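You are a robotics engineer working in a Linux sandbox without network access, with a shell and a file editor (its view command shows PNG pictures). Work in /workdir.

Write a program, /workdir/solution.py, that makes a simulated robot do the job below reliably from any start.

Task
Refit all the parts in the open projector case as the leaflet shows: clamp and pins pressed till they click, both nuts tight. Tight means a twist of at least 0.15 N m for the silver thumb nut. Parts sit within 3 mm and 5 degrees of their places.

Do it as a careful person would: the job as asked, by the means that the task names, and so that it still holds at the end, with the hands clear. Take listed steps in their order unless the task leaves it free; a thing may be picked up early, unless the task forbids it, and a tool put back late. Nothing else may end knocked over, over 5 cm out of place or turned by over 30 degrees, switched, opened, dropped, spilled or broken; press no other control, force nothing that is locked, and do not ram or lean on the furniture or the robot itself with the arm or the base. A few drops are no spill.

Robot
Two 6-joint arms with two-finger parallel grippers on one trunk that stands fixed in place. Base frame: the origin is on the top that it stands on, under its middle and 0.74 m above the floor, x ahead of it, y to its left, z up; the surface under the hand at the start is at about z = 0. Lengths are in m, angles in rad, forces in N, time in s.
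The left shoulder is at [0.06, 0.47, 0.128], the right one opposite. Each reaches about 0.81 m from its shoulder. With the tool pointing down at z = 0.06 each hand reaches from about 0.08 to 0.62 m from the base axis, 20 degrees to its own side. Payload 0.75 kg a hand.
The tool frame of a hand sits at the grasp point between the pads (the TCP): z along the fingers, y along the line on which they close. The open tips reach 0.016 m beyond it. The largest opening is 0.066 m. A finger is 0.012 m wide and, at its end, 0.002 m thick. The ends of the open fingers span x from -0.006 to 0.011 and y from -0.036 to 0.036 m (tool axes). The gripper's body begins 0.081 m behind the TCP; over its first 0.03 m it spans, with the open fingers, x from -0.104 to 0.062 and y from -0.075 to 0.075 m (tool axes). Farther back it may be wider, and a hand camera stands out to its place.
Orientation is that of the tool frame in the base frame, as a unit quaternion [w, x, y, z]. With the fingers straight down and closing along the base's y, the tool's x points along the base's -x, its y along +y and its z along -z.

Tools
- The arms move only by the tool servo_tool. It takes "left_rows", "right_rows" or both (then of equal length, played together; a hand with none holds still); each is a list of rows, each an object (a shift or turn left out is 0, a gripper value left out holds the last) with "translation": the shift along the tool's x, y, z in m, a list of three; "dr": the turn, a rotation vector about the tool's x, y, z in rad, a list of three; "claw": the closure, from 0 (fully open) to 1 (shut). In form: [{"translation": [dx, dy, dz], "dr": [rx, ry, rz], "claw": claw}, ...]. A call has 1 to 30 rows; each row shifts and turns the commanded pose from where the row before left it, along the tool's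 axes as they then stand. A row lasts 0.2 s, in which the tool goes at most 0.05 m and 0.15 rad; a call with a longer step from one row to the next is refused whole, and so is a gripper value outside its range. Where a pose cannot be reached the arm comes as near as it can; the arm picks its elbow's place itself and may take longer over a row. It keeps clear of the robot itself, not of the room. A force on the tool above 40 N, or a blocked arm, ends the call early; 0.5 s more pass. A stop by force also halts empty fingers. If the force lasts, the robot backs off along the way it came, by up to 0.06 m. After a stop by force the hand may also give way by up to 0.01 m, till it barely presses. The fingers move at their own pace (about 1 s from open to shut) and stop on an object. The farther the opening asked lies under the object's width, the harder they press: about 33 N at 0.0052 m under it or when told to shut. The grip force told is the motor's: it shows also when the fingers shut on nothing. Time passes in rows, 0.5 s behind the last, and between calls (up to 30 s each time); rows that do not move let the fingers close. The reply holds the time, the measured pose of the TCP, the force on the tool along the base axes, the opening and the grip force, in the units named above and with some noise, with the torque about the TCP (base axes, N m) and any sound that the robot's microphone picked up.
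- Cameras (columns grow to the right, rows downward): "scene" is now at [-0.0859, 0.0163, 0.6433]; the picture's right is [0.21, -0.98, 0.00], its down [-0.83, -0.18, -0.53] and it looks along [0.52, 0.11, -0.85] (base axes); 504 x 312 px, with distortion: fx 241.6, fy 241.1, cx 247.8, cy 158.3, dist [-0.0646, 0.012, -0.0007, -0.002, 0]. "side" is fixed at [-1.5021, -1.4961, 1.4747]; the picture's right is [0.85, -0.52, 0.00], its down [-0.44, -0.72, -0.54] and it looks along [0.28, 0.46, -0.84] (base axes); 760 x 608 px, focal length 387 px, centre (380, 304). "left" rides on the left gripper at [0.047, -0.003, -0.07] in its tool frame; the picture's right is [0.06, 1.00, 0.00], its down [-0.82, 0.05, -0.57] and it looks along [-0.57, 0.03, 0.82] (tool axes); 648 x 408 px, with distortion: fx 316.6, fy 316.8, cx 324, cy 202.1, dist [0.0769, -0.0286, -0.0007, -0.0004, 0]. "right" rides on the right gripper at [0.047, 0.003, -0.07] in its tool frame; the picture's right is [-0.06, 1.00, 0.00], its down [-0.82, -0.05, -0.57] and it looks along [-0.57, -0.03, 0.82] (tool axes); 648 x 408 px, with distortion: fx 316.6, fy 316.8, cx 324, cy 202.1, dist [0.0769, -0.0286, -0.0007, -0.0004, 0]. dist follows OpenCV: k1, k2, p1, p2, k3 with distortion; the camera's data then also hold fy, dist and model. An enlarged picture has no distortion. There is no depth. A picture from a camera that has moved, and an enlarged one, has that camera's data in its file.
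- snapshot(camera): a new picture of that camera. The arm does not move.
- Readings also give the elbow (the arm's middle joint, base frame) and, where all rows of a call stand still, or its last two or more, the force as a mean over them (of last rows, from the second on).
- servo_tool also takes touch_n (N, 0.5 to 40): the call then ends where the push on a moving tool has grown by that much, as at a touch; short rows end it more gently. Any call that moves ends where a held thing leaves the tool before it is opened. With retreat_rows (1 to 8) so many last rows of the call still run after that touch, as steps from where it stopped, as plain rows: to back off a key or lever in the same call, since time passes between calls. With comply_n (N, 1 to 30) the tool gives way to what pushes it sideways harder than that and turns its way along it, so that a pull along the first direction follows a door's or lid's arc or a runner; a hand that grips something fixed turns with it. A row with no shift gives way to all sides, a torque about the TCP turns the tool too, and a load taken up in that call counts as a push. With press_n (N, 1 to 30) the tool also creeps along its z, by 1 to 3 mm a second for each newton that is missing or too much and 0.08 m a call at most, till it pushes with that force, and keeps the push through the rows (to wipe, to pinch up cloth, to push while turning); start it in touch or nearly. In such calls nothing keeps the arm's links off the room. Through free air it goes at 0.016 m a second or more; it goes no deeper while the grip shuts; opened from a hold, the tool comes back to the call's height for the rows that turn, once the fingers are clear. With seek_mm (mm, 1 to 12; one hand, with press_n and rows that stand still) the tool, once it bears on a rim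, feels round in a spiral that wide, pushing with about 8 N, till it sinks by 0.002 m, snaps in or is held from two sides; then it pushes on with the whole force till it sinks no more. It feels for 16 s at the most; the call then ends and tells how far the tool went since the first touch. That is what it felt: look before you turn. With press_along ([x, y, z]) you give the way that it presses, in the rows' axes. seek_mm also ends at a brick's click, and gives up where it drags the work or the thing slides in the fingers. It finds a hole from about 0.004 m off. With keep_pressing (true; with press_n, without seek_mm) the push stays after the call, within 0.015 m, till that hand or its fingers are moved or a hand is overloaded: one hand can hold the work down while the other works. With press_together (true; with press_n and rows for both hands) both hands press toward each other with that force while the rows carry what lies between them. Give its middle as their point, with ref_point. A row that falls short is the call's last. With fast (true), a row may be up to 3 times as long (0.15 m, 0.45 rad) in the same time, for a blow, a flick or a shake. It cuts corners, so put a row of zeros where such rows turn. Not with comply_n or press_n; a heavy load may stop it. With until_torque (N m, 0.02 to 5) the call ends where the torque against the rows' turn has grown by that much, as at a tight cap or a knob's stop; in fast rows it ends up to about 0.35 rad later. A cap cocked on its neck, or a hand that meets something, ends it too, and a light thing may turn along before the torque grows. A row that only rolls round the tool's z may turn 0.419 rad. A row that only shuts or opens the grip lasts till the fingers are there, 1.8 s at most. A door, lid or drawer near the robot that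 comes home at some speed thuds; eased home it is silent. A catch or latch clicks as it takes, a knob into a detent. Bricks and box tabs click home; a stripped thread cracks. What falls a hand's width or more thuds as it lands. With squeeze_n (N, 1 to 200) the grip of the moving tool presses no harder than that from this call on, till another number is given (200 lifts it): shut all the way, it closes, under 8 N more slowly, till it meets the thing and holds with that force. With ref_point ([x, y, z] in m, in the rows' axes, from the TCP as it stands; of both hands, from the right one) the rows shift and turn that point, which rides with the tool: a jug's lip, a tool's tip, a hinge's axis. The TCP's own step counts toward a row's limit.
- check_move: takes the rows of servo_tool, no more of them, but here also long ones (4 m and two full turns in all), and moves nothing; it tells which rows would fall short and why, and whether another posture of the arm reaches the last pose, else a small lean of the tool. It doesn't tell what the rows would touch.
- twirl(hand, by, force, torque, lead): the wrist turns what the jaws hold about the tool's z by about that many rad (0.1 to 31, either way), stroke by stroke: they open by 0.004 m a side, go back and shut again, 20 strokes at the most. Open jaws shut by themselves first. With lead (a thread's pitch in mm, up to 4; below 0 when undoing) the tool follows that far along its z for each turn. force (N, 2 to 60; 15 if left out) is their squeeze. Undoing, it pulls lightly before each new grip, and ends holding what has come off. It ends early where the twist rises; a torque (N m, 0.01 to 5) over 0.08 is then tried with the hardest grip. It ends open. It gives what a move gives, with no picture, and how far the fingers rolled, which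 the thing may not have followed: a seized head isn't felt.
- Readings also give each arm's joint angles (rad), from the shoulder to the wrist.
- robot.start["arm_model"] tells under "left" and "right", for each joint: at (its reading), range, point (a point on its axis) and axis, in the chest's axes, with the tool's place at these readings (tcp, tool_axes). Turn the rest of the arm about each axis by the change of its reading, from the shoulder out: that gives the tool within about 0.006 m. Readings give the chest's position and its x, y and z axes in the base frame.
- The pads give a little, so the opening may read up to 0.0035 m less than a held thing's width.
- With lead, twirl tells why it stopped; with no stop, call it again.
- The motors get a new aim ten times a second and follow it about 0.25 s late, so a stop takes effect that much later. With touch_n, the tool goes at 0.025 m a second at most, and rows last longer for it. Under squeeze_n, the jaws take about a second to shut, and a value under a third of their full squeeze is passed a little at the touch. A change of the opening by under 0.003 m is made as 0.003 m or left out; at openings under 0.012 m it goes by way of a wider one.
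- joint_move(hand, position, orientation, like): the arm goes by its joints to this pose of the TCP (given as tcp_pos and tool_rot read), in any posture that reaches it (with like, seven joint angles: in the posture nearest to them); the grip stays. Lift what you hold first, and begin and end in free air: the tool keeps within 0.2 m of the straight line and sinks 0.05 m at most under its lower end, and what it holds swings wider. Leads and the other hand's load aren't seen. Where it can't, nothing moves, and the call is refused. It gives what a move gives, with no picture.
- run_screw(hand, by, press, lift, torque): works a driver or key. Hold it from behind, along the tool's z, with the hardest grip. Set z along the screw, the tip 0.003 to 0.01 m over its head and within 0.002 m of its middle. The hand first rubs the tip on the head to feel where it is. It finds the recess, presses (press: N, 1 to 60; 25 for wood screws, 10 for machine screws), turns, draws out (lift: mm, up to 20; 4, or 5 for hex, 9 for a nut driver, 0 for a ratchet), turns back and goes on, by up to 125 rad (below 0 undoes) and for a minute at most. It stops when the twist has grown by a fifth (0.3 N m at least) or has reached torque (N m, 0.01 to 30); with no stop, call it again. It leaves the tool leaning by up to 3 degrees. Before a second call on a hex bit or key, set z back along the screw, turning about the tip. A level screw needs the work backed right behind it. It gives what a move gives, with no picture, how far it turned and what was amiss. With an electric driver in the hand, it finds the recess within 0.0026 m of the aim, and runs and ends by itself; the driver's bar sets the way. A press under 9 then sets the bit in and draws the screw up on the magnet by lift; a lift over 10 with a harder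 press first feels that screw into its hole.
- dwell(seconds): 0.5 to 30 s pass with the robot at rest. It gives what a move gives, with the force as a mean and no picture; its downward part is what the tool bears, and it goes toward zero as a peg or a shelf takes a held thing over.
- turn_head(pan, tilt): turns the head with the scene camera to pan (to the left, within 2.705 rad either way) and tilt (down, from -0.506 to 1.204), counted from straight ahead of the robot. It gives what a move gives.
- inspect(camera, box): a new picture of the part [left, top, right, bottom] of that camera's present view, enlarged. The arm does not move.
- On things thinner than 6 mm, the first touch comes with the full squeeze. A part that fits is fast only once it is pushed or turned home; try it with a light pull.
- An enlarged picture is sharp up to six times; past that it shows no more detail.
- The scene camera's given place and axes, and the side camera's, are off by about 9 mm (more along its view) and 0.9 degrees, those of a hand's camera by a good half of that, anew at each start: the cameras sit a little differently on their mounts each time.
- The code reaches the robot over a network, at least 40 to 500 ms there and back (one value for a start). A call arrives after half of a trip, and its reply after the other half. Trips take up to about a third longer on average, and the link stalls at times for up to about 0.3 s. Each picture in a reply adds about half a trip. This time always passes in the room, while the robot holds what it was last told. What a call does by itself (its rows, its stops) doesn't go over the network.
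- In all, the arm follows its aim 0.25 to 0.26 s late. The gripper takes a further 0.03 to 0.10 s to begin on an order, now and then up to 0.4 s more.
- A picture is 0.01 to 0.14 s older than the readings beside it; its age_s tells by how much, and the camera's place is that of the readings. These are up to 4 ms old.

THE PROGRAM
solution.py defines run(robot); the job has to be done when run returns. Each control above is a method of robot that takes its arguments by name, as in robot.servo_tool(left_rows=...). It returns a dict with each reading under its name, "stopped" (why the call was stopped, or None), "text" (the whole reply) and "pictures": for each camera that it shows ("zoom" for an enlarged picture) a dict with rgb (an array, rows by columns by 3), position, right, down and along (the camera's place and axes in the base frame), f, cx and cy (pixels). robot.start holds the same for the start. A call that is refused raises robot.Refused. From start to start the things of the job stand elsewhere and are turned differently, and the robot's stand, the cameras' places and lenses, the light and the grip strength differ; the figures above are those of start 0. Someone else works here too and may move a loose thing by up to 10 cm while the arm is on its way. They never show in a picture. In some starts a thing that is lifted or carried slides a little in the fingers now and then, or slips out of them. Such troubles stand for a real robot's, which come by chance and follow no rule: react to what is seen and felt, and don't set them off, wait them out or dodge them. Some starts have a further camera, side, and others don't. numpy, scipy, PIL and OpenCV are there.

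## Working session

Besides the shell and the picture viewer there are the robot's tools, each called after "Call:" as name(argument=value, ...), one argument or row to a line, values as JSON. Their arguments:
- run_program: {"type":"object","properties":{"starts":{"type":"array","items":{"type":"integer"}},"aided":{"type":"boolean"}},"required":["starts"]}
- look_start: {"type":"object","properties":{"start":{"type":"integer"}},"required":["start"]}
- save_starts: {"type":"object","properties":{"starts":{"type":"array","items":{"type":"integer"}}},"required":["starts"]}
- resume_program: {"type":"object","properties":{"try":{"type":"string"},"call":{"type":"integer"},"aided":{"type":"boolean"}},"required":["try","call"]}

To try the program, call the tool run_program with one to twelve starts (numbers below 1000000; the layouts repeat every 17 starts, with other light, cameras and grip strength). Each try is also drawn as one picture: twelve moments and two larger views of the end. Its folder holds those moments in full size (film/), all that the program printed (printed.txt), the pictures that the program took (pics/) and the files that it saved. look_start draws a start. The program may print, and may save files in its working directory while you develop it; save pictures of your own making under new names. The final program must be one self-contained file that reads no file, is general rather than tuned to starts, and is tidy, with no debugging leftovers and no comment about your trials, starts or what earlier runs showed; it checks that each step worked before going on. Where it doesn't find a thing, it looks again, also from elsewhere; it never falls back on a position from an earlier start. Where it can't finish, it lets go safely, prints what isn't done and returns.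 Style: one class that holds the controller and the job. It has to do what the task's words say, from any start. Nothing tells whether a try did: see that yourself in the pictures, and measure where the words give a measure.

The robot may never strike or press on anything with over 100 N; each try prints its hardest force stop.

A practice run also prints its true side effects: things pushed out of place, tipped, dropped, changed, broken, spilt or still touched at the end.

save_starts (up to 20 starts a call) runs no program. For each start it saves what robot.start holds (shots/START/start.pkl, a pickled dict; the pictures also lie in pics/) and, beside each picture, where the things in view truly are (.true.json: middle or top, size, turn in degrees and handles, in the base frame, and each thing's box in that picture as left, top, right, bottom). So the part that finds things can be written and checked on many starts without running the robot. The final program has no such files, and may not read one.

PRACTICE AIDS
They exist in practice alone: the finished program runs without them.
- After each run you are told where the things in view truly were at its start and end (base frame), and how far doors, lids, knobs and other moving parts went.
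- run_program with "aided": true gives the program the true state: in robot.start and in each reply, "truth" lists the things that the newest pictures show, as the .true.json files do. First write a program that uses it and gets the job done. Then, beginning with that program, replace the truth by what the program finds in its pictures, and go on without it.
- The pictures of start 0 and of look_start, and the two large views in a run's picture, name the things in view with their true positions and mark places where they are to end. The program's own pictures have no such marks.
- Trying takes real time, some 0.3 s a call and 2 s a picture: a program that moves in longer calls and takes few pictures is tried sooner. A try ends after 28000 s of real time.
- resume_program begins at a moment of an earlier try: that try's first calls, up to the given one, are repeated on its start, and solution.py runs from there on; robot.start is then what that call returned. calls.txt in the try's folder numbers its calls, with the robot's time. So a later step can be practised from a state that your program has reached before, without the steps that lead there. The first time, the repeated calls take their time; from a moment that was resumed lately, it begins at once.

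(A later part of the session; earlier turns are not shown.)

Call:
run_program(
  starts=[2006,2007,2009,2010,2012,2016],
)

```text
start 2006: the program ran to its end; ended at 2853 s after 1489 calls; force stops 0; side effects: none; picture: runs/036_start2006/film.png
truly, at the start (base frame, m): open projector case middle [0.368, 0.125, 0.038], turned -91.0 degrees; blue fresnel lens middle [0.212, 0.395, 0.034], turned -89.0 degrees; red heat glass middle [0.21, 0.483, 0.034], turned -89.0 degrees; green picture panel middle [0.212, 0.351, 0.034], turned -89.0 degrees; yellow fresnel lens middle [0.211, 0.439, 0.034], turned -89.0 degrees; orange folding mirror middle [0.298, 0.397, 0.034], turned -89.0 degrees; white air filter middle [0.296, 0.485, 0.033], turned -89.0 degrees; cooling fan middle [0.166, 0.225, 0.025], turned 71.0 degrees; brown power board middle [0.43, 0.423, 0.01], turned 64.0 degrees; finned lamp block middle [0.427, 0.512, 0.025], turned 147.0 degrees; light funnel middle [0.386, 0.367, 0.024], turned 173.0 degrees; lens barrel middle [0.341, -0.268, 0.027], turned -19.0 degrees; optics cover middle [0.431, -0.122, 0.01], turned -98.0 degrees; green main board middle [0.148, -0.073, 0.009], turned 121.0 degrees; round speaker middle [0.528, 0.094, 0.012], turned -126.0 degrees; round speaker middle [0.545, -0.273, 0.012], turned 105.0 degrees
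truly, at the end (base frame, m): open projector case middle [0.367, 0.126, 0.038], turned -90.0 degrees; blue fresnel lens middle [0.422, 0.171, 0.034], turned -90.0 degrees; red heat glass middle [0.422, 0.147, 0.034], turned -90.0 degrees; green picture panel middle [0.422, 0.123, 0.034], turned 89.0 degrees; yellow fresnel lens middle [0.422, 0.099, 0.034], turned -90.0 degrees; orange folding mirror middle [0.421, 0.026, 0.034], turned -45.0 degrees; white air filter middle [0.349, 0.271, 0.033], turned -90.0 degrees; cooling fan middle [0.349, 0.238, 0.033], turned 90.0 degrees; brown power board middle [0.273, 0.132, 0.034], turned -180.0 degrees; finned lamp block middle [0.422, 0.259, 0.033], turned -90.0 degrees; light funnel middle [0.422, 0.213, 0.032], turned -90.0 degrees; lens barrel middle [0.295, 0.027, 0.035], turned -90.0 degrees; optics cover middle [0.422, 0.136, 0.07], turned -90.0 degrees; green main board middle [0.321, 0.131, 0.037], turned 90.0 degrees; round speaker middle [0.283, 0.204, 0.02], turned 83.0 degrees; round speaker middle [0.283, 0.257, 0.02], turned -49.0 degrees
Trouble: the clamp is not where it was.
All parts are fitted. The clamp and the pins have clicked; the nuts bore 0.26 and 0.26 N m.

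start 2007: the program ran to its end; ended at 2227 s after 1532 calls; force stops 0; side effects: none; picture: runs/036_start2007/film.png
truly, at the start (base frame, m): open projector case middle [0.35, 0.27, 0.038], turned -90.0 degrees; blue fresnel lens middle [0.239, 0.548, 0.034], turned -102.0 degrees; red heat glass middle [0.257, 0.634, 0.034], turned -102.0 degrees; green picture panel middle [0.23, 0.505, 0.034], turned -102.0 degrees; yellow fresnel lens middle [0.248, 0.591, 0.034], turned -102.0 degrees; orange folding mirror middle [0.323, 0.531, 0.034], turned -102.0 degrees; white air filter middle [0.341, 0.617, 0.033], turned -102.0 degrees; cooling fan middle [0.06, 0.33, 0.025], turned -39.0 degrees; brown power board middle [0.559, 0.593, 0.01], turned 165.0 degrees; finned lamp block middle [0.515, 0.462, 0.025], turned 33.0 degrees; light funnel middle [0.455, 0.565, 0.024], turned 168.0 degrees; lens barrel middle [0.064, 0.147, 0.024], turned -179.0 degrees; optics cover middle [0.448, 0.006, 0.01], turned -88.0 degrees; green main board middle [0.405, -0.11, 0.009], turned -90.0 degrees; round speaker middle [0.585, -0.101, 0.012], turned 61.0 degrees; round speaker middle [0.379, -0.21, 0.012], turned -20.0 degrees
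truly, at the end (base frame, m): open projector case middle [0.347, 0.272, 0.038], turned -89.0 degrees; blue fresnel lens middle [0.401, 0.317, 0.034], turned -89.0 degrees; red heat glass middle [0.403, 0.293, 0.034], turned -89.0 degrees; green picture panel middle [0.402, 0.269, 0.034], turned -89.0 degrees; yellow fresnel lens middle [0.403, 0.245, 0.034], turned -89.0 degrees; orange folding mirror middle [0.403, 0.172, 0.034], turned -44.0 degrees; white air filter middle [0.328, 0.417, 0.033], turned -89.0 degrees; cooling fan middle [0.328, 0.383, 0.033], turned 91.0 degrees; brown power board middle [0.253, 0.276, 0.034], turned -179.0 degrees; finned lamp block middle [0.401, 0.405, 0.033], turned -89.0 degrees; light funnel middle [0.402, 0.36, 0.032], turned -90.0 degrees; lens barrel middle [0.277, 0.171, 0.035], turned -89.0 degrees; optics cover middle [0.402, 0.281, 0.07], turned 91.0 degrees; green main board middle [0.302, 0.276, 0.037], turned 91.0 degrees; round speaker middle [0.262, 0.349, 0.02], turned -145.0 degrees; round speaker middle [0.262, 0.402, 0.02], turned -122.0 degrees
Trouble: the left arm was stopped: stopped in row 30 (left hand): the held thing left the tool; the commanded pose is now the measured one.
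Trouble: the power board has slipped out.
All parts are fitted. The clamp and the pins have clicked; the nuts bore 0.26 and 0.26 N m.

start 2009: the program ran to its end; ended at 2093 s after 1537 calls; force stops 0; side effects: none; picture: runs/036_start2009/film.png
truly, at the start (base frame, m): open projector case middle [0.26, 0.134, 0.038], turned -177.0 degrees; blue fresnel lens middle [0.228, 0.421, 0.034], turned -94.0 degrees; red heat glass middle [0.234, 0.509, 0.034], turned -94.0 degrees; green picture panel middle [0.225, 0.378, 0.034], turned -94.0 degrees; yellow fresnel lens middle [0.231, 0.465, 0.034], turned -94.0 degrees; orange folding mirror middle [0.314, 0.416, 0.034], turned -94.0 degrees; white air filter middle [0.32, 0.504, 0.033], turned -94.0 degrees; cooling fan middle [0.519, 0.307, 0.025], turned -54.0 degrees; brown power board middle [0.333, 0.282, 0.01], turned -179.0 degrees; finned lamp block middle [0.508, 0.164, 0.025], turned 44.0 degrees; light funnel middle [0.483, 0.452, 0.024], turned -109.0 degrees; lens barrel middle [0.282, -0.37, 0.024], turned -25.0 degrees; optics cover middle [0.444, -0.231, 0.01], turned 170.0 degrees; green main board middle [0.611, -0.209, 0.009], turned -67.0 degrees; round speaker middle [0.472, -0.074, 0.012], turned -171.0 degrees; round speaker middle [0.392, -0.358, 0.012], turned 9.0 degrees
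truly, at the end (base frame, m): open projector case middle [0.26, 0.134, 0.038], turned -177.0 degrees; blue fresnel lens middle [0.307, 0.082, 0.034], turned -177.0 degrees; red heat glass middle [0.283, 0.08, 0.034], turned 3.0 degrees; green picture panel middle [0.259, 0.079, 0.034], turned 3.0 degrees; yellow fresnel lens middle [0.235, 0.078, 0.034], turned -177.0 degrees; orange folding mirror middle [0.162, 0.075, 0.034], turned -133.0 degrees; white air filter middle [0.404, 0.159, 0.033], turned -177.0 degrees; cooling fan middle [0.37, 0.158, 0.033], turned -177.0 degrees; brown power board middle [0.26, 0.228, 0.034], turned 93.0 degrees; finned lamp block middle [0.394, 0.085, 0.033], turned -177.0 degrees; light funnel middle [0.349, 0.083, 0.032], turned -177.0 degrees; lens barrel middle [0.156, 0.201, 0.035], turned -177.0 degrees; optics cover middle [0.271, 0.08, 0.07], turned 3.0 degrees; green main board middle [0.263, 0.18, 0.037], turned -178.0 degrees; round speaker middle [0.387, 0.225, 0.02], turned 164.0 degrees; round speaker middle [0.334, 0.222, 0.02], turned 38.0 degrees
Trouble: the main board is not where it was.
All parts are fitted. The clamp and the pins have clicked; the nuts bore 0.26 and 0.27 N m.

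start 2010: the program ran to its end; ended at 1991 s after 1361 calls; force stops 0; side effects: none; picture: runs/036_start2010/film.png
truly, at the start (base frame, m): open projector case middle [0.373, 0.17, 0.038], turned -95.0 degrees; blue fresnel lens middle [0.244, 0.46, 0.034], turned -83.0 degrees; red heat glass middle [0.233, 0.548, 0.034], turned -83.0 degrees; green picture panel middle [0.249, 0.417, 0.034], turned -83.0 degrees; yellow fresnel lens middle [0.238, 0.504, 0.034], turned -83.0 degrees; orange folding mirror middle [0.329, 0.471, 0.034], turned -83.0 degrees; white air filter middle [0.319, 0.558, 0.033], turned -83.0 degrees; cooling fan middle [0.125, 0.111, 0.025], turned 7.0 degrees; brown power board middle [0.05, 0.316, 0.01], turned 97.0 degrees; finned lamp block middle [0.598, 0.489, 0.025], turned -12.0 degrees; light funnel middle [0.447, 0.416, 0.024], turned 176.0 degrees; lens barrel middle [0.278, -0.068, 0.035], turned -90.0 degrees; optics cover middle [0.564, -0.156, 0.01], turned 72.0 degrees; green main board middle [0.426, -0.204, 0.009], turned 130.0 degrees; round speaker middle [0.081, -0.209, 0.012], turned -135.0 degrees; round speaker middle [0.696, -0.143, 0.012], turned 127.0 degrees
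truly, at the end (base frame, m): open projector case middle [0.373, 0.17, 0.038], turned -95.0 degrees; blue fresnel lens middle [0.432, 0.211, 0.034], turned -95.0 degrees; red heat glass middle [0.43, 0.187, 0.034], turned 85.0 degrees; green picture panel middle [0.427, 0.163, 0.034], turned -95.0 degrees; yellow fresnel lens middle [0.425, 0.139, 0.034], turned -95.0 degrees; orange folding mirror middle [0.42, 0.066, 0.034], turned -49.0 degrees; white air filter middle [0.367, 0.317, 0.033], turned -95.0 degrees; cooling fan middle [0.364, 0.283, 0.033], turned 85.0 degrees; brown power board middle [0.28, 0.184, 0.034], turned 175.0 degrees; finned lamp block middle [0.439, 0.299, 0.033], turned -94.0 degrees; light funnel middle [0.435, 0.253, 0.032], turned -95.0 degrees; lens barrel middle [0.294, 0.076, 0.035], turned -95.0 degrees; optics cover middle [0.429, 0.174, 0.07], turned 85.0 degrees; green main board middle [0.328, 0.179, 0.037], turned -95.0 degrees; round speaker middle [0.3, 0.308, 0.02], turned 84.0 degrees; round speaker middle [0.295, 0.255, 0.02], turned -119.0 degrees
Trouble: the right arm cannot go on in a line.
Trouble: the right arm cannot go on in a line.
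All parts are fitted. The clamp and the pins have clicked; the nuts bore 0.26 and 0.25 N m.

start 2012: the program ran to its end; ended at 1630 s after 1278 calls; force stops 0; side effects: none; picture: runs/036_start2012/film.png
truly, at the start (base frame, m): open projector case middle [0.35, 0.17, 0.038], turned -90.0 degrees; blue fresnel lens middle [0.245, 0.473, 0.034], turned -98.0 degrees; red heat glass middle [0.257, 0.56, 0.034], turned -98.0 degrees; green picture panel middle [0.239, 0.43, 0.034], turned -98.0 degrees; yellow fresnel lens middle [0.251, 0.517, 0.034], turned -98.0 degrees; orange folding mirror middle [0.33, 0.462, 0.034], turned -98.0 degrees; white air filter middle [0.342, 0.549, 0.033], turned -98.0 degrees; cooling fan middle [0.496, 0.585, 0.025], turned -48.0 degrees; brown power board middle [0.504, 0.486, 0.01], turned 84.0 degrees; finned lamp block middle [0.438, 0.418, 0.025], turned -106.0 degrees; light funnel middle [0.109, 0.324, 0.024], turned 82.0 degrees; lens barrel middle [0.294, -0.057, 0.035], turned 36.0 degrees; optics cover middle [0.451, -0.064, 0.01], turned 93.0 degrees; green main board middle [0.436, -0.343, 0.009], turned -179.0 degrees; round speaker middle [0.519, 0.146, 0.012], turned -115.0 degrees; round speaker middle [0.628, -0.232, 0.012], turned -17.0 degrees
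truly, at the end (base frame, m): open projector case middle [0.35, 0.17, 0.038], turned -90.0 degrees; red heat glass middle [0.405, 0.191, 0.034], turned 90.0 degrees; green picture panel middle [0.404, 0.167, 0.034], turned -90.0 degrees; yellow fresnel lens middle [0.404, 0.143, 0.034], turned -89.0 degrees; orange folding mirror middle [0.405, 0.07, 0.034], turned -45.0 degrees; white air filter middle [0.332, 0.315, 0.033], turned -90.0 degrees; cooling fan middle [0.332, 0.282, 0.033], turned -90.0 degrees; brown power board middle [0.255, 0.176, 0.034], turned -180.0 degrees; finned lamp block middle [0.405, 0.303, 0.033], turned -90.0 degrees; light funnel middle [0.405, 0.257, 0.032], turned -90.0 degrees; lens barrel middle [0.279, 0.07, 0.035], turned -90.0 degrees; optics cover middle [0.404, 0.179, 0.07], turned 91.0 degrees; green main board middle [0.304, 0.175, 0.037], turned 90.0 degrees; round speaker middle [0.265, 0.248, 0.02], turned -162.0 degrees; round speaker middle [0.265, 0.301, 0.02], turned 28.0 degrees; white lens clamp middle [0.275, 0.07, 0.039], turned -90.0 degrees
All parts are fitted. The clamp and the pins have clicked; the nuts bore 0.26 and 0.26 N m.

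start 2016: the program ran to its end; ended at 1379 s after 964 calls; force stops 0; side effects: none; picture: runs/036_start2016/film.png
truly, at the start (base frame, m): open projector case middle [0.324, 0.23, 0.038], turned -92.0 degrees; blue fresnel lens middle [0.249, 0.514, 0.034], turned -93.0 degrees; red heat glass middle [0.253, 0.601, 0.034], turned -93.0 degrees; green picture panel middle [0.247, 0.47, 0.034], turned -93.0 degrees; yellow fresnel lens middle [0.251, 0.557, 0.034], turned -93.0 degrees; orange folding mirror middle [0.334, 0.51, 0.034], turned -93.0 degrees; white air filter middle [0.339, 0.597, 0.033], turned -93.0 degrees; cooling fan middle [0.492, 0.281, 0.025], turned 48.0 degrees; brown power board middle [0.113, 0.339, 0.01], turned 27.0 degrees; finned lamp block middle [0.542, 0.569, 0.025], turned -43.0 degrees; light funnel middle [0.534, 0.482, 0.024], turned 112.0 degrees; lens barrel middle [0.273, -0.02, 0.032], turned 154.0 degrees; optics cover middle [0.461, -0.125, 0.01], turned 19.0 degrees; green main board middle [0.382, -0.262, 0.009], turned 86.0 degrees; round speaker middle [0.529, 0.013, 0.012], turned 177.0 degrees; round speaker middle [0.505, -0.31, 0.012], turned -38.0 degrees
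truly, at the end (base frame, m): open projector case middle [0.324, 0.23, 0.038], turned -92.0 degrees; blue fresnel lens middle [0.381, 0.273, 0.034], turned -92.0 degrees; red heat glass middle [0.38, 0.249, 0.034], turned 88.0 degrees; green picture panel middle [0.379, 0.225, 0.034], turned -92.0 degrees; yellow fresnel lens middle [0.378, 0.201, 0.034], turned -92.0 degrees; orange folding mirror middle [0.375, 0.128, 0.034], turned -47.0 degrees; white air filter middle [0.312, 0.376, 0.033], turned -92.0 degrees; cooling fan middle [0.311, 0.343, 0.033], turned 88.0 degrees; brown power board middle [0.112, 0.339, 0.01], turned 27.0 degrees; finned lamp block middle [0.385, 0.361, 0.033], turned -92.0 degrees; light funnel middle [0.383, 0.315, 0.032], turned -92.0 degrees; lens barrel middle [0.248, 0.134, 0.035], turned -92.0 degrees; optics cover middle [0.461, -0.125, 0.01], turned 19.0 degrees; green main board middle [0.382, -0.262, 0.009], turned 86.0 degrees; round speaker middle [0.529, 0.013, 0.012], turned 177.0 degrees; round speaker middle [0.505, -0.31, 0.012], turned -38.0 degrees
Trouble: the funnel is not where it was.
Trouble: the fingers did not get the power board.
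Trouble: the fingers did not get the power board.
Trouble: the power board is not where it was.
Trouble: the power board is not where it was.
Trouble: the power board is not where it was.
Trouble: the power board is not where it was.
Trouble: the fingers did not get the power board.
Trouble: the power board is not where it was.
Not fitted: power board, first speaker, second speaker, main board, first pin, second pin, cover, first nut, second nut.
```

```bash
cd /workdir/dev; export OMP_NUM_THREADS=1 OPENBLAS_NUM_THREADS=1; cat > ends/036.txt <<'E'
2006 case 0.367 0.126 -90; blue 0.422 0.171 0.034 -90; red 0.422 0.147 0.034 -90; green 0.422 0.123 0.034 89; yellow 0.422 0.099 0.034 -90; mirror 0.421 0.026 0.034 -45; filter 0.349 0.271 0.033 -90; fan 0.349 0.238 0.033 90; power 0.273 0.132 0.034 -180; lamp 0.422 0.259 0.033 -90; funnel 0.422 0.213 0.032 -90; barrel 0.295 0.027 0.035 -90; cover 0.422 0.136 0.07 -90; main 0.321 0.131 0.037 90; sp 0.283 0.204 0.02 0; sp 0.283 0.257 0.02 0
2007 case 0.347 0.272 -89; blue 0.401 0.317 0.034 -89; red 0.403 0.293 0.034 -89; green 0.402 0.269 0.034 -89; yellow 0.403 0.245 0.034 -89; mirror 0.403 0.172 0.034 -44; filter 0.328 0.417 0.033 -89; fan 0.328 0.383 0.033 91; power 0.253 0.276 0.034 -179; lamp 0.401 0.405 0.033 -89; funnel 0.402 0.36 0.032 -90; barrel 0.277 0.171 0.035 -89; cover 0.402 0.281 0.07 91; main 0.302 0.276 0.037 91; sp 0.262 0.349 0.02 0; sp 0.262 0.402 0.02 0
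2009 case 0.26 0.134 -177; blue 0.307 0.082 0.034 -177; red 0.283 0.08 0.034 3; green 0.259 0.079 0.034 3; yellow 0.235 0.078 0.034 -177; mirror 0.162 0.075 0.034 -133; filter 0.404 0.159 0.033 -177; fan 0.37 0.158 0.033 -177; power 0.26 0.228 0.034 93; lamp 0.394 0.085 0.033 -177; funnel 0.349 0.083 0.032 -177; barrel 0.156 0.201 0.035 -177; cover 0.271 0.08 0.07 3; main 0.263 0.18 0.037 -178; sp 0.387 0.225 0.02 0; sp 0.334 0.222 0.02 0
2010 case 0.373 0.17 -95; blue 0.432 0.211 0.034 -95; red 0.43 0.187 0.034 85; green 0.427 0.163 0.034 -95; yellow 0.425 0.139 0.034 -95; mirror 0.42 0.066 0.034 -49; filter 0.367 0.317 0.033 -95; fan 0.364 0.283 0.033 85; power 0.28 0.184 0.034 175; lamp 0.439 0.299 0.033 -94; funnel 0.435 0.253 0.032 -95; barrel 0.294 0.076 0.035 -95; cover 0.429 0.174 0.07 85; main 0.328 0.179 0.037 -95; sp 0.3 0.308 0.02 0; sp 0.295 0.255 0.02 0
2012 case 0.35 0.17 -90; red 0.405 0.191 0.034 90; green 0.404 0.167 0.034 -90; yellow 0.404 0.143 0.034 -89; mirror 0.405 0.07 0.034 -45; filter 0.332 0.315 0.033 -90; fan 0.332 0.282 0.033 -90; power 0.255 0.176 0.034 -180; lamp 0.405 0.303 0.033 -90; funnel 0.405 0.257 0.032 -90; barrel 0.279 0.07 0.035 -90; cover 0.404 0.179 0.07 91; main 0.304 0.175 0.037 90; sp 0.265 0.248 0.02 0; sp 0.265 0.301 0.02 0; clamp 0.275 0.07 0.039 -90
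E
python ends.py ends/036.txt; ls ../runs/036_start2016/pics | grep png | sort -n | tail -130 | tr '\n' ' '; tail -230 ../runs/036_start2016/calls.txt | awk '{printf "%s:%s:%s ",$1,int($2),substr($4,1,4)}'
```

```text
2006 15 listed; worst xy 1.0 mm (cover), z 0 mm, turn 0.8 deg
2007 15 listed; worst xy 1.0 mm (blue), z 0 mm, turn 0.5 deg
2009 15 listed; worst xy 1.0 mm (fan), z 0 mm, turn 0.6 deg
2010 15 listed; worst xy 0.9 mm (cover), z 0 mm, turn 0.7 deg
2012 15 listed; worst xy 1.1 mm (power), z 0 mm, turn 1.1 deg
772_zoom.png 773_zoom.png 774_zoom.png 775_zoom.png 776_zoom.png 777_zoom.png 778_zoom.png 781_zoom.png 784_zoom.png 787_zoom.png 790_zoom.png 794_zoom.png 798_zoom.png 803_zoom.png 804_zoom.png 805_zoom.png 806_zoom.png 807_zoom.png 808_zoom.png 809_zoom.png 810_zoom.png 811_zoom.png 812_zoom.png 813_zoom.png 814_zoom.png 815_zoom.png 816_zoom.png 817_zoom.png 818_zoom.png 819_zoom.png 822_zoom.png 826_zoom.png 830_zoom.png 835_zoom.png 836_zoom.png 837_zoom.png 838_zoom.png 839_zoom.png 840_zoom.png 841_zoom.png 842_zoom.png 843_zoom.png 844_zoom.png 845_zoom.png 846_zoom.png 847_zoom.png 848_zoom.png 849_zoom.png 850_zoom.png 851_zoom.png 854_zoom.png 858_zoom.png 862_zoom.png 866_zoom.png 869_zoom.png 872_zoom.png 875_zoom.png 878_zoom.png 882_zoom.png 887_zoom.png 888_zoom.png 889_zoom.png 890_zoom.png 891_zoom.png 892_zoom.png 893_zoom.png 894_zoom.png 895_zoom.png 896_zoom.png 897_zoom.png 898_zoom.png 899_zoom.png 900_zoom.png 901_zoom.png 902_zoom.png 903_zoom.png 907_zoom.png 910_zoom.png 914_zoom.png 917_zoom.png 921_zoom.png 924_zoom.png 927_zoom.png 930_zoom.png 933_zoom.png 938_zoom.png 943_zoom.png 944_zoom.png 945_zoom.png 946_zoom.png 947_zoom.png 948_zoom.png 949_zoom.png 950_zoom.png 951_zoom.png 952_zoom.png 953_zoom.png 954_zoom.png 955_zoom.png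 956_zoom.png 957_zoom.png 958_zoom.png 959_zoom.png 962_zoom.png 965_zoom.png 968_zoom.png 971_zoom.png 974_zoom.png 979_zoom.png 981_zoom.png 992_zoom.png 993_zoom.png 994_zoom.png 995_zoom.png 996_zoom.png 997_zoom.png 998_zoom.png 999_zoom.png 1000_zoom.png 1001_zoom.png 1002_zoom.png 1003_zoom.png 1004_zoom.png 1005_zoom.png 1006_zoom.png 1007_zoom.png 1008_zoom.png 1011_zoom.png 1014_zoom.png 1017_zoom.png 735:976:insp 736:979:join 737:985:serv 738:985:insp 739:987:join 740:994:serv 741:994:insp 742:996:join 743:1001:serv 744:1002:insp 745:1006:serv 746:1007:join 747:1011:serv 748:1011:insp 749:1013:serv 750:1013:serv 751:1014:join 752:1019:serv 753:1019:insp 754:1019:insp 755:1019:insp 756:1020:insp 757:1020:insp 758:1020:insp 759:1020:insp 760:1020:insp 761:1020:insp 762:1021:insp 763:1021:insp 764:1021:insp 765:1021:insp 766:1021:insp 767:1022:insp 768:1022:insp 769:1022:insp 770:1039:join 771:1044:serv 772:1044:insp 773:1046:join 774:1051:serv 775:1051:insp 776:1055:serv 777:1056:join 778:1060:serv 779:1060:insp 780:1061:serv 781:1062:serv 782:1063:join 783:1067:serv 784:1067:insp 785:1067:insp 786:1067:insp 787:1067:insp 788:1068:insp 789:1068:insp 790:1068:insp 791:1068:insp 792:1068:insp 793:1069:insp 794:1069:insp 795:1069:insp 796:1069:insp 797:1069:insp 798:1070:insp 799:1070:insp 800:1070:insp 801:1086:join 802:1092:serv 803:1092:insp 804:1094:join 805:1101:serv 806:1102:serv 807:1102:insp 808:1105:join 809:1109:serv 810:1109:insp 811:1112:join 812:1118:serv 813:1122:serv 814:1122:insp 815:1125:join 816:1128:serv 817:1129:insp 818:1131:join 819:1135:serv 820:1135:insp 821:1137:join 822:1141:serv 823:1141:insp 824:1143:join 825:1148:serv 826:1148:insp 827:1151:serv 828:1152:join 829:1155:serv 830:1155:insp 831:1156:serv 832:1157:serv 833:1158:join 834:1161:serv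 835:1161:insp 836:1162:insp 837:1162:insp 838:1162:insp 839:1162:insp 840:1162:insp 841:1162:insp 842:1163:insp 843:1163:insp 844:1163:insp 845:1163:insp 846:1163:insp 847:1164:insp 848:1164:insp 849:1164:insp 850:1164:insp 851:1164:insp 852:1177:join 853:1181:serv 854:1181:insp 855:1183:join 856:1189:serv 857:1189:insp 858:1190:join 859:1197:serv 860:1198:serv 861:1198:insp 862:1201:join 863:1204:serv 864:1204:insp 865:1206:join 866:1213:serv 867:1215:serv 868:1215:insp 869:1217:join 870:1221:serv 871:1221:insp 872:1223:join 873:1226:serv 874:1226:insp 875:1228:join 876:1231:serv 877:1232:insp 878:1234:join 879:1237:serv 880:1237:insp 881:1247:serv 882:1248:join 883:1251:serv 884:1251:insp 885:1252:serv 886:1253:serv 887:1254:join 888:1257:serv 889:1257:insp 890:1257:insp 891:1258:insp 892:1258:insp 893:1258:insp 894:1258:insp 895:1258:insp 896:1259:insp 897:1259:insp 898:1259:insp 899:1259:insp 900:1259:insp 901:1259:insp 902:1260:insp 903:1260:insp 904:1260:insp 905:1260:insp 906:1273:join 907:1278:serv 908:1278:insp 909:1280:join 910:1284:serv 911:1284:insp 912:1287:join 913:1292:serv 914:1292:insp 915:1294:join 916:1299:serv 917:1299:insp 918:1301:join 919:1304:serv 920:1305:insp 921:1310:serv 922:1311:join 923:1314:serv 924:1315:insp 925:1317:serv 926:1317:insp 927:1319:serv 928:1320:serv 929:1322:serv 930:1323:serv 931:1324:serv 932:1326:serv 933:1327:serv 934:1328:serv 935:1329:join 936:1332:serv 937:1332:insp 938:1333:insp 939:1333:insp 940:1333:insp 941:1333:insp 942:1333:insp 943:1334:insp 944:1334:insp 945:1334:insp 946:1334:insp 947:1334:insp 948:1334:insp 949:1335:insp 950:1335:insp 951:1335:insp 952:1335:insp 953:1335:insp 954:1347:join 955:1353:serv 956:1353:insp 957:1355:join 958:1362:serv 959:1362:insp 960:1364:join 961:1371:serv 962:1371:insp 963:1372:join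 964:1379:serv 
```

View /workdir/runs/036_start2016/film.png

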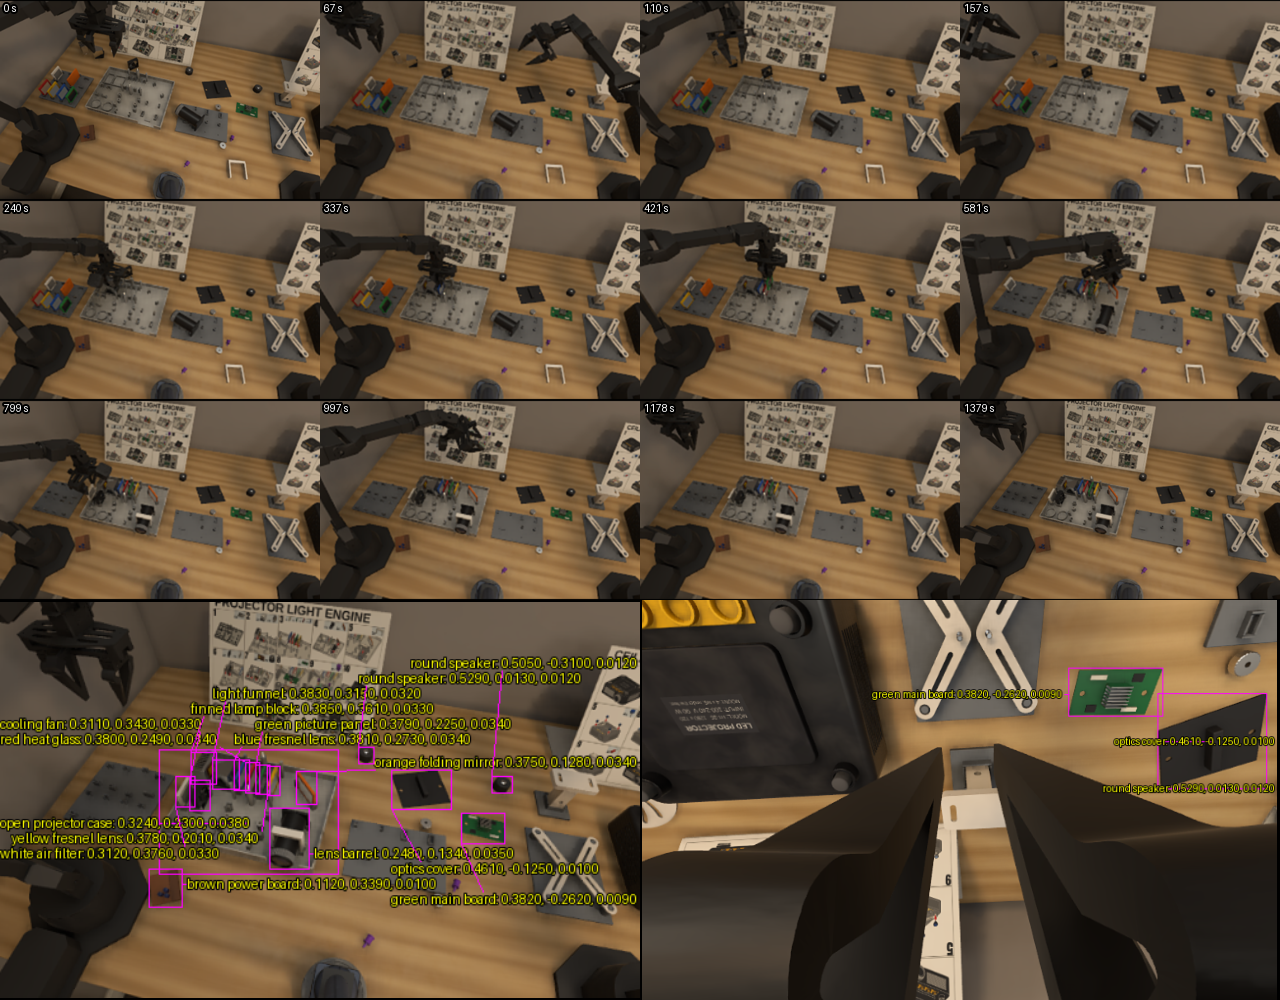

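```bash
cd /workdir/dev; sed -n 976,1087p core.py; sed -n 1192,1397p core.py
```

```text
# ---------------------------------------------------------------- telling what a picture shows

def turned_rests(model, rests, symmetries=(np.eye(4),), step=6.0):
    """Poses of rest in all headings that look different, so close that the model's ends move by `step` mm."""
    poses = []
    for rest in rests:
        span = 360 / sum(abs(rest[2, :3] @ S[:3, :3] @ rest[2, :3] - 1) < 1e-3 for S in symmetries)
        count = int(np.ceil(np.radians(span) * max(model.radius, 25) / step)) if span > 20 else 1
        poses += [turn('z', span * k / count) @ rest for k in range(count)]
    return poses


def leaning(model, rest, axis, degrees):
    T = turn(axis, degrees) @ rest
    return shift(0, 0, -apply(T, model.corners)[:, 2].min()) @ T


def judge(view, model, T, covariance, under, reaches=(8, 5, 3)):
    """Fits a model to a view, and rates how surely it is there (0 to 1)."""
    found = fit([view], model, T, covariance, reaches, [under], rough=0.2 if view.arm else 0)
    match, found.share = colour_match(view, model, found.T, under)
    found.quality = found.score * match * min(1.0, 0.4 + found.share) * min(1.0, found.count / 30)
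    return found


def upright_spread(T, mm, degrees, middle=(0, 0, 0)):
    """The covariance, in the frame T, for deviations along the base's axes and about the point `middle` of T."""
    A = adjoint(inverse(T) @ shift(*apply(T, middle)))
    return A @ spread(mm, degrees) @ A.T


def best_fits(view, model, tries, under, count, mm, degrees):
    """Judges the first few tries that differ from each other."""
    chosen = []
    for _, T in tries:
        apart = [np.linalg.norm(apply(T, model.middle) - apply(other, model.middle)) for other in chosen]
        near = [other for other, d in zip(chosen, apart) if d < 0.6 * model.radius]
        if len(near) < 4 and all(angle(T, other) > 20 or np.abs(T - other)[:3, 3].max() > 12 for other in near):
            chosen.append(T)
            if len(chosen) == count:
                break
    found = [judge(view, model, T, upright_spread(T, mm, degrees, model.middle), under, (12, 8, 5, 3)) for T in chosen]
    return sorted(found, key=lambda f: -f.quality)


def spots_of(view, wanted, colour, reach):
    """Pixels that cover the patches of a colour in the wanted part of a view (a mask a quarter its size)."""
    wanted = wanted & (colour_map(view, colour, 4) > 110)
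    wanted = cv2.morphologyEx(wanted.astype(np.uint8), cv2.MORPH_OPEN, np.ones((2, 2)))
    return spots_in(wanted, reach // 4) * 4


def ground_of(view):
    """The points of the table behind every fourth pixel."""
    return on_level(view, np.indices((view.size[::-1] + 3) // 4).transpose(1, 2, 0)[..., ::-1] * 4.0, 0)


def unexplained(view, drawn):
    """Which of every fourth pixel shows neither the table nor what is drawn there."""
    colours = drawn.colours[drawn.face[::4, ::4]]
    known = colour_map(view, WOOD, 4) > 100
    known |= np.isnan(colours[..., 0]) & (drawn.face[::4, ::4] > 0)
    for colour in map(tuple, np.unique(drawn.colours[~np.isnan(drawn.colours[:, 0])], axis=0)):
        rough = colour in (DARK, PAPER)
        here = cv2.dilate((colours == colour).all(2).astype(np.uint8), np.ones((3 + 4 * rough,) * 2)) > 0
        here &= (colour_map(view, colour, 4) > 90) | rough
        if colour in (SLATE, GREY) and here.any():
            level = view.light[::4, ::4, 1]
            here &= level > np.median(level[here]) - 0.25
        known |= here
    return ~known


def silhouette(view, model, T):
    """Which of every fourth pixel of a view a model takes up."""
    small = Record(f=view.f / 4, centre=view.centre / 4, size=(view.size + 3) // 4, T=view.T)
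    return render(small, [(model, T)]).face > 0


def find_board(view, model, height, wanted, under, facing=180, doubt=0):
    """The best fits of a large thing that stands level on the table, turned by `facing` degrees at the most.
    The camera's height may be off by about `doubt`."""
    rests = [T for T in turned_rests(model, [shift(0, 0, height)], step=11) if angle(T, np.eye(4)) <= facing]
    tries = [search(view, model, rests, spot[None], 64, 5)[0] for spot in spots_of(view, wanted, model.palette[0], 64)]
    chosen, fits = [], []
    for _, T in sorted(tries, key=lambda t: -t[0]):
        if len(chosen) < 12 and all(np.linalg.norm((T - other)[:3, 3]) > 60 for other in chosen):
            chosen.append(T)
    for T, flip in itertools.product(chosen, (0, 180) if facing == 180 else (0,)):
        rests = [shift(0, 0, up) @ T @ turn('z', flip + a) for a in range(-4, 5) for up in {-doubt, 0, doubt}]
        guess = search(view, model, rests, pixels(view, apply(T, [model.middle])), 20)[:1]
        fits += best_fits(view, model, guess, under, 1, (8, 8, 1 + doubt / 3), (0.8, 0.8, 1.5))
    return sorted(fits, key=lambda f: -f.quality)


def walls_in(view):
    """The table's far edges, ahead and to the left, as (outward normal, distance): walls may stand there."""
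    ground, wood, walls = ground_of(view).reshape(-1, 3), colour_map(view, WOOD, 4).ravel() > 128, []
    points = thinned(ground[wood & (np.linalg.norm(ground, axis=1) < 1400)], 6)
    for heading in (0, 90):
        edges = []
        for degrees in np.arange(heading - 8, heading + 8.1, 0.5):
            normal = turn('z', degrees)[:3, 0]
            counts = np.histogram(points @ normal, np.arange(500, 1101, 3))[0]
            drop = np.convolve(counts, np.r_[-np.ones(5), np.ones(5)], 'valid')
            beyond = np.cumsum(counts[::-1])[::-1][5:len(drop) + 5]
            k = (drop - 0.3 * beyond).argmax()
            edges.append(((drop - 0.3 * beyond)[k], normal, 515.0 + 3 * k))
        walls.append(max(edges, key=lambda edge: edge[0])[1:])
    return walls


    # ------------------------------------------------------------ looking

    def snap(self, camera, T, points=None):
        """A picture from a camera that stands at T, enlarged around the points if there are any."""
        lens = self.robot.start['pictures'][camera]
        size = np.array(lens['rgb'].shape[1::-1])
        low, high = np.zeros(2), size
        if points is not None:
            p = apply(inverse(T), points)
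            p = np.clip(p[:, :2] / np.maximum(p[:, 2:], 1), -1.4, 1.4)
            squared = (p ** 2).sum(1, keepdims=True)
            k1, k2 = lens.get('dist', (0, 0))[:2]
            uv = p * (1 + k1 * squared + k2 * squared ** 2) * lens['f'] + (lens['cx'], lens['cy'])
            share = np.clip(((np.ptp(uv, axis=0) + 16) / size).max(), 1 / 6 if camera == 'scene' else 0.4, 1)
            low = np.clip((uv.min(0) + uv.max(0) - size * share) / 2, 0, size * (1 - share))
            high = low + size * share
        picture = self.call('inspect', camera=camera, box=[int(v) for v in (*low, *high)])['pictures']['zoom']
        centre = (picture['cx'] - 0.5, picture['cy'] - 0.5)
        view = make_view(picture['rgb'], picture['f'], centre, T, self.casts[camera])
        self.casts[camera] = view.cast
        return view

    def hand_view(self, arm, points=None):
        view = self.snap(arm.hand, tool_at(arm, arm.q) @ mount_of(arm), points)
        view.arm = arm
        return view

    def scene_view(self, points):
        return self.snap('scene', self.scene, points)

    def whole_view(self):
        """A sharp picture of all that the scene camera sees."""
        height, width = self.robot.start['pictures']['scene']['rgb'].shape[:2]
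        boxes = [(0, 0, width, height)]
        boxes += [(i * width // 4, j * height // 4, (i + 1) * width // 4, (j + 1) * height // 4)
                  for j in range(4) for i in range(4)]
        whole, *tiles = [self.call('inspect', camera='scene', box=list(b))['pictures']['zoom'] for b in boxes]
        view = make_view(*mosaic(whole, tiles), camera_of(whole) if self.scene is None else self.scene)
        self.casts['scene'] = view.cast
        return view

    def fingers(self, T, gap):
        return [(self.finger.model, T @ shift(0, gap / 2, 0)), (self.other_finger, T @ shift(0, -gap / 2, 0))]

    def limbs(self, arm, q):
        """An arm's limbs and palm with their poses."""
        frames = [nudge(arm.errors[12:18]) @ T for T in links(arm, true_joints(arm, q))]
        return list(zip(arm.limbs, frames)) + [(self.palm, frames[5])]

    def drawing(self, view, without=()):
        """All known things that may hide something in a view."""
        things = [self.case, self.leaflet, *self.fixtures]
        shown = [(thing.model, thing.T) for thing in things if thing.T is not None and thing not in without]
        shown += [(part.kind.model, part.T) for part in self.parts if part.T is not None and part not in without]
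        for arm in self.arms:
            shown += self.fingers(tool_at(arm, arm.q), arm.gap)
            if view.arm is not arm:
                shown += [(limb.model, T) for limb, T in self.limbs(arm, arm.q)]
        return render(view, shown)

    def wanted(self, view, under):
        """Where a view shows something on the table that is not known yet."""
        mats = [(mat.model, mat.T) for mat in (self.rack, self.mat) if mat.T is not None]
        return unexplained(view, render(view, mats, under)) & self.on_table(ground_of(view), -25)

    def on_table(self, points, margin=0):
        inside = (points[..., 0] > -60) & (np.linalg.norm(points, axis=-1) < 1000) & (points[..., 1] > -620)
        for normal, offset in self.walls:
            inside &= points @ normal < offset - margin
        return inside

    def support(self, point):
        """The height of the flat surface under a point."""
        for thing in (self.case, self.mat, self.rack):
            if thing.T is not None and (np.abs(apply(inverse(thing.T), point)) < thing.model.corners.max(0))[:2].all():
                return FLOOR
        return 0.0

    # ------------------------------------------------------------ taking stock

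    def survey(self):
        """Finds the case, the walls, the parts and whatever else stands in the way."""
        for pan, tilt in ((0.2, 0.95), (0.45, 0.9), (-0.1, 0.9)):
            self.call('turn_head', pan=pan, tilt=tilt)
            view = self.whole_view()
            if self.take_stock(view):
                return
        raise Trouble('the case is not to be seen')

    def take_stock(self, view):
        under = self.drawing(view)
        found = find_board(view, self.case.model, FLOOR, self.wanted(view, under), under, doubt=16)
        if not found or found[0].quality < 0.4:
            return False
        seen = judge(view, self.case.model, found[0].T, spread((10, 10, 15), 1.5), under, (12, 8, 5, 3)).T
        self.case.T = levelled(seen, FLOOR)
        self.scene = view.T = self.case.T @ inverse(seen) @ view.T
        self.walls = walls_in(view)
        under = self.drawing(view)
        found = find_board(view, self.leaflet.model, 0, unexplained(view, under), under, facing=50)
        self.leaflet.T = next((f.T for f in sorted(found, key=lambda f: -f.quality * f.share) if f.quality > 0.3), None)
        self.find_parts(view, [part for part in self.parts if part.kind.entry > 20], 0)
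        self.find_mats(view)
        for part in self.parts:
            part.T = None
        for effort in (0, 1):
            self.find_parts(view, self.parts, effort)
        self.mark_strange(view)
        return True

    def find_mats(self, view):
        """Finds the rack by the plates that stand in it, and the flat mat."""
        under, guesses = self.drawing(view), []
        for part in [part for part in self.parts if part.T is not None][:3]:
            guesses += [levelled(part.T, FLOOR) @ turn('z', yaw) @ shift(x, y, 0)
                        for yaw in (0, 180) for x in (-66, -22, 22, 66) for y in (44.5, -41.3)]
        guesses.sort(key=lambda T: -colour_match(view, self.rack.model, T, under)[0])
        found = best_fits(view, self.rack.model, [(0, T) for T in guesses], under, 4, (4, 4, 2), (0.5, 0.5, 3))
        if found and found[0].quality > 0.2:
            self.rack.T = levelled(found[0].T, FLOOR)
        found = find_board(view, self.mat.model, FLOOR, self.wanted(view, under), under)
        if found and found[0].quality > 0.3:
            self.mat.T = levelled(fit([view], self.mat.model, found[0].T, spread((5, 5, 0.3), (0.1, 0.1, 1)), (5, 3),
                                      [under], levelled(found[0].T, FLOOR)).T, FLOOR)

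    def find_parts(self, view, parts, effort):
        """Looks in a view for those of the parts whose place is not known: with effort 0 as they usually lie,
        with 1 also leaning, with 2 also fallen over or in the case, with 3 in any posture."""
        parts = [part for part in parts if part.T is None]
        if not parts:
            return
        under = self.drawing(view)
        wanted, offers = self.wanted(view, under) & (ground_of(view)[..., 1] > -470), []
        if effort < 2:
            wanted &= ~silhouette(view, self.case.model, self.case.T)
        for kind in dict.fromkeys(part.kind for part in parts):
            rests = kind.rests if effort == 2 else kind.rests[:1]
            if effort and not kind.round:
                rests = rests + [leaning(kind.model, rest, axis, degrees) for rest in rests[:2] for axis in 'xy'
                                 for degrees in (-14, 14)]
            if effort == 3:
                rests = [leaning(kind.model, pose(R), 'x', 0) for R in Rotation.random(80, self.random).as_matrix()]
            tries = search(view, kind.model, turned_rests(kind.model, rests, kind.symmetries),
                           spots_of(view, wanted, kind.cue, 24), 24, kind.grain)
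            tries = [(score, self.raised(view, kind, T)) for score, T in tries]
            offers += [(kind, found) for found in best_fits(view, kind.model, tries, under, 12, 5, 7)
                       if found.quality > 0.25]
        offers.sort(key=lambda offer: -offer[1].quality * offer[1].count ** 0.3)
        for kind, found in offers:
            part = next((part for part in parts if part.kind is kind and part.T is None), None)
            if part and self.possible(kind, found.T):
                found = judge(view, kind.model, found.T, spread(2, 3), under, (4, 3))
                shown = silhouette(view, kind.model, found.T)
                if found.quality > (0.36 if effort else 0.48) and found.share > 0.3 \
                        and wanted[shown].sum() > 0.25 * found.share * shown.sum():
                    found = self.rested(view, kind, found, under)
                    part.T, part.quality = found.T, found.quality
                    under, wanted = render(view, [(kind.model, part.T)], under), wanted & ~shown

    def raised(self, view, kind, T):
        """A pose on the table, moved toward the camera till it rests on what lies there."""
        middle = apply(T, kind.model.middle)
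        return shift(*(view.T[:3, 3] - middle) * self.support(middle) / (view.T[2, 3] - middle[2])) @ T

    def possible(self, kind, T):
        """Whether a part may lie so: not within another thing, nor where it was twice looked for in vain."""
        middle = apply(T, kind.model.middle)
        if sum(other is kind and np.linalg.norm(middle - place) < 10 for other, place in self.phantoms) > 1:
            return False
        cloud = apply(T, kind.cloud)
        return self.on_table(middle) and middle[1] > -480 and -16 < cloud[:, 2].min() < 75 and all(
            distance(part.kind.solid, apply(inverse(part.T), cloud), 1) > -4
            and distance(kind.solid, apply(inverse(T) @ part.T, part.kind.cloud), 1) > -4
            for part in self.parts if part.T is not None)

    def rested(self, view, kind, found, under):
        """A fit, made again with the part flat on its support if the view allows that."""
        middle = apply(found.T, kind.model.middle)
        for rest in kind.rests:
            ups = [S[:3, :3] @ rest[2, :3] for S in kind.symmetries]
            up = found.T[:3, :3] @ max(ups, key=lambda u: found.T[2, :3] @ u)
            if up[2] > 0.975:
                sideways = up @ found.T[:3, 2] if kind.round else 0
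                up = up if not kind.round or abs(sideways) > 0.9 else \
                    unit(Z + (sideways - found.T[2, 2]) * found.T[:3, 2])
                T = shift(*middle) @ pose(rotation_of(np.cross(up, Z))) @ shift(*-middle) @ found.T
                drop = apply(T, kind.model.corners)[:, 2].min() - self.support(middle)
                T = shift(*(middle - view.T[:3, 3]) * drop / (view.T[2, 3] - middle[2])) @ T
                flat = judge(view, kind.model, T, upright_spread(T, (2, 2, 0.3), (0.4, 0.4, 3), kind.model.middle),
                             under, (4, 3))
                if abs(drop) < 0.03 * np.linalg.norm(middle - view.T[:3, 3]) and flat.quality > 0.93 * found.quality:
                    return flat
        return found

    def mark_strange(self, view):
        """Takes all that is not known on the table to be as high as the view allows."""
        wanted, ground = self.wanted(view, self.drawing(view)).astype(np.uint8), ground_of(view)
        wanted, last = cv2.morphologyEx(wanted, cv2.MORPH_OPEN, np.ones((5, 5))), np.array(wanted.shape[::-1]) - 1
        points, columns = [NO_POINTS], thinned(ground[(wanted > 0) & self.on_table(ground, 25)], 8)
        columns = columns[np.array([not self.support(point) for point in columns], bool)]
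        for height in range(0, 130, 8):
            u, v = np.clip(pixels(view, columns + (0, 0, height)) / 4, 0, last).astype(int).T
            columns = columns[wanted[v, u] > 0]
            points.append(columns + (0, 0, height))
        self.strange = np.concatenate(points)
```

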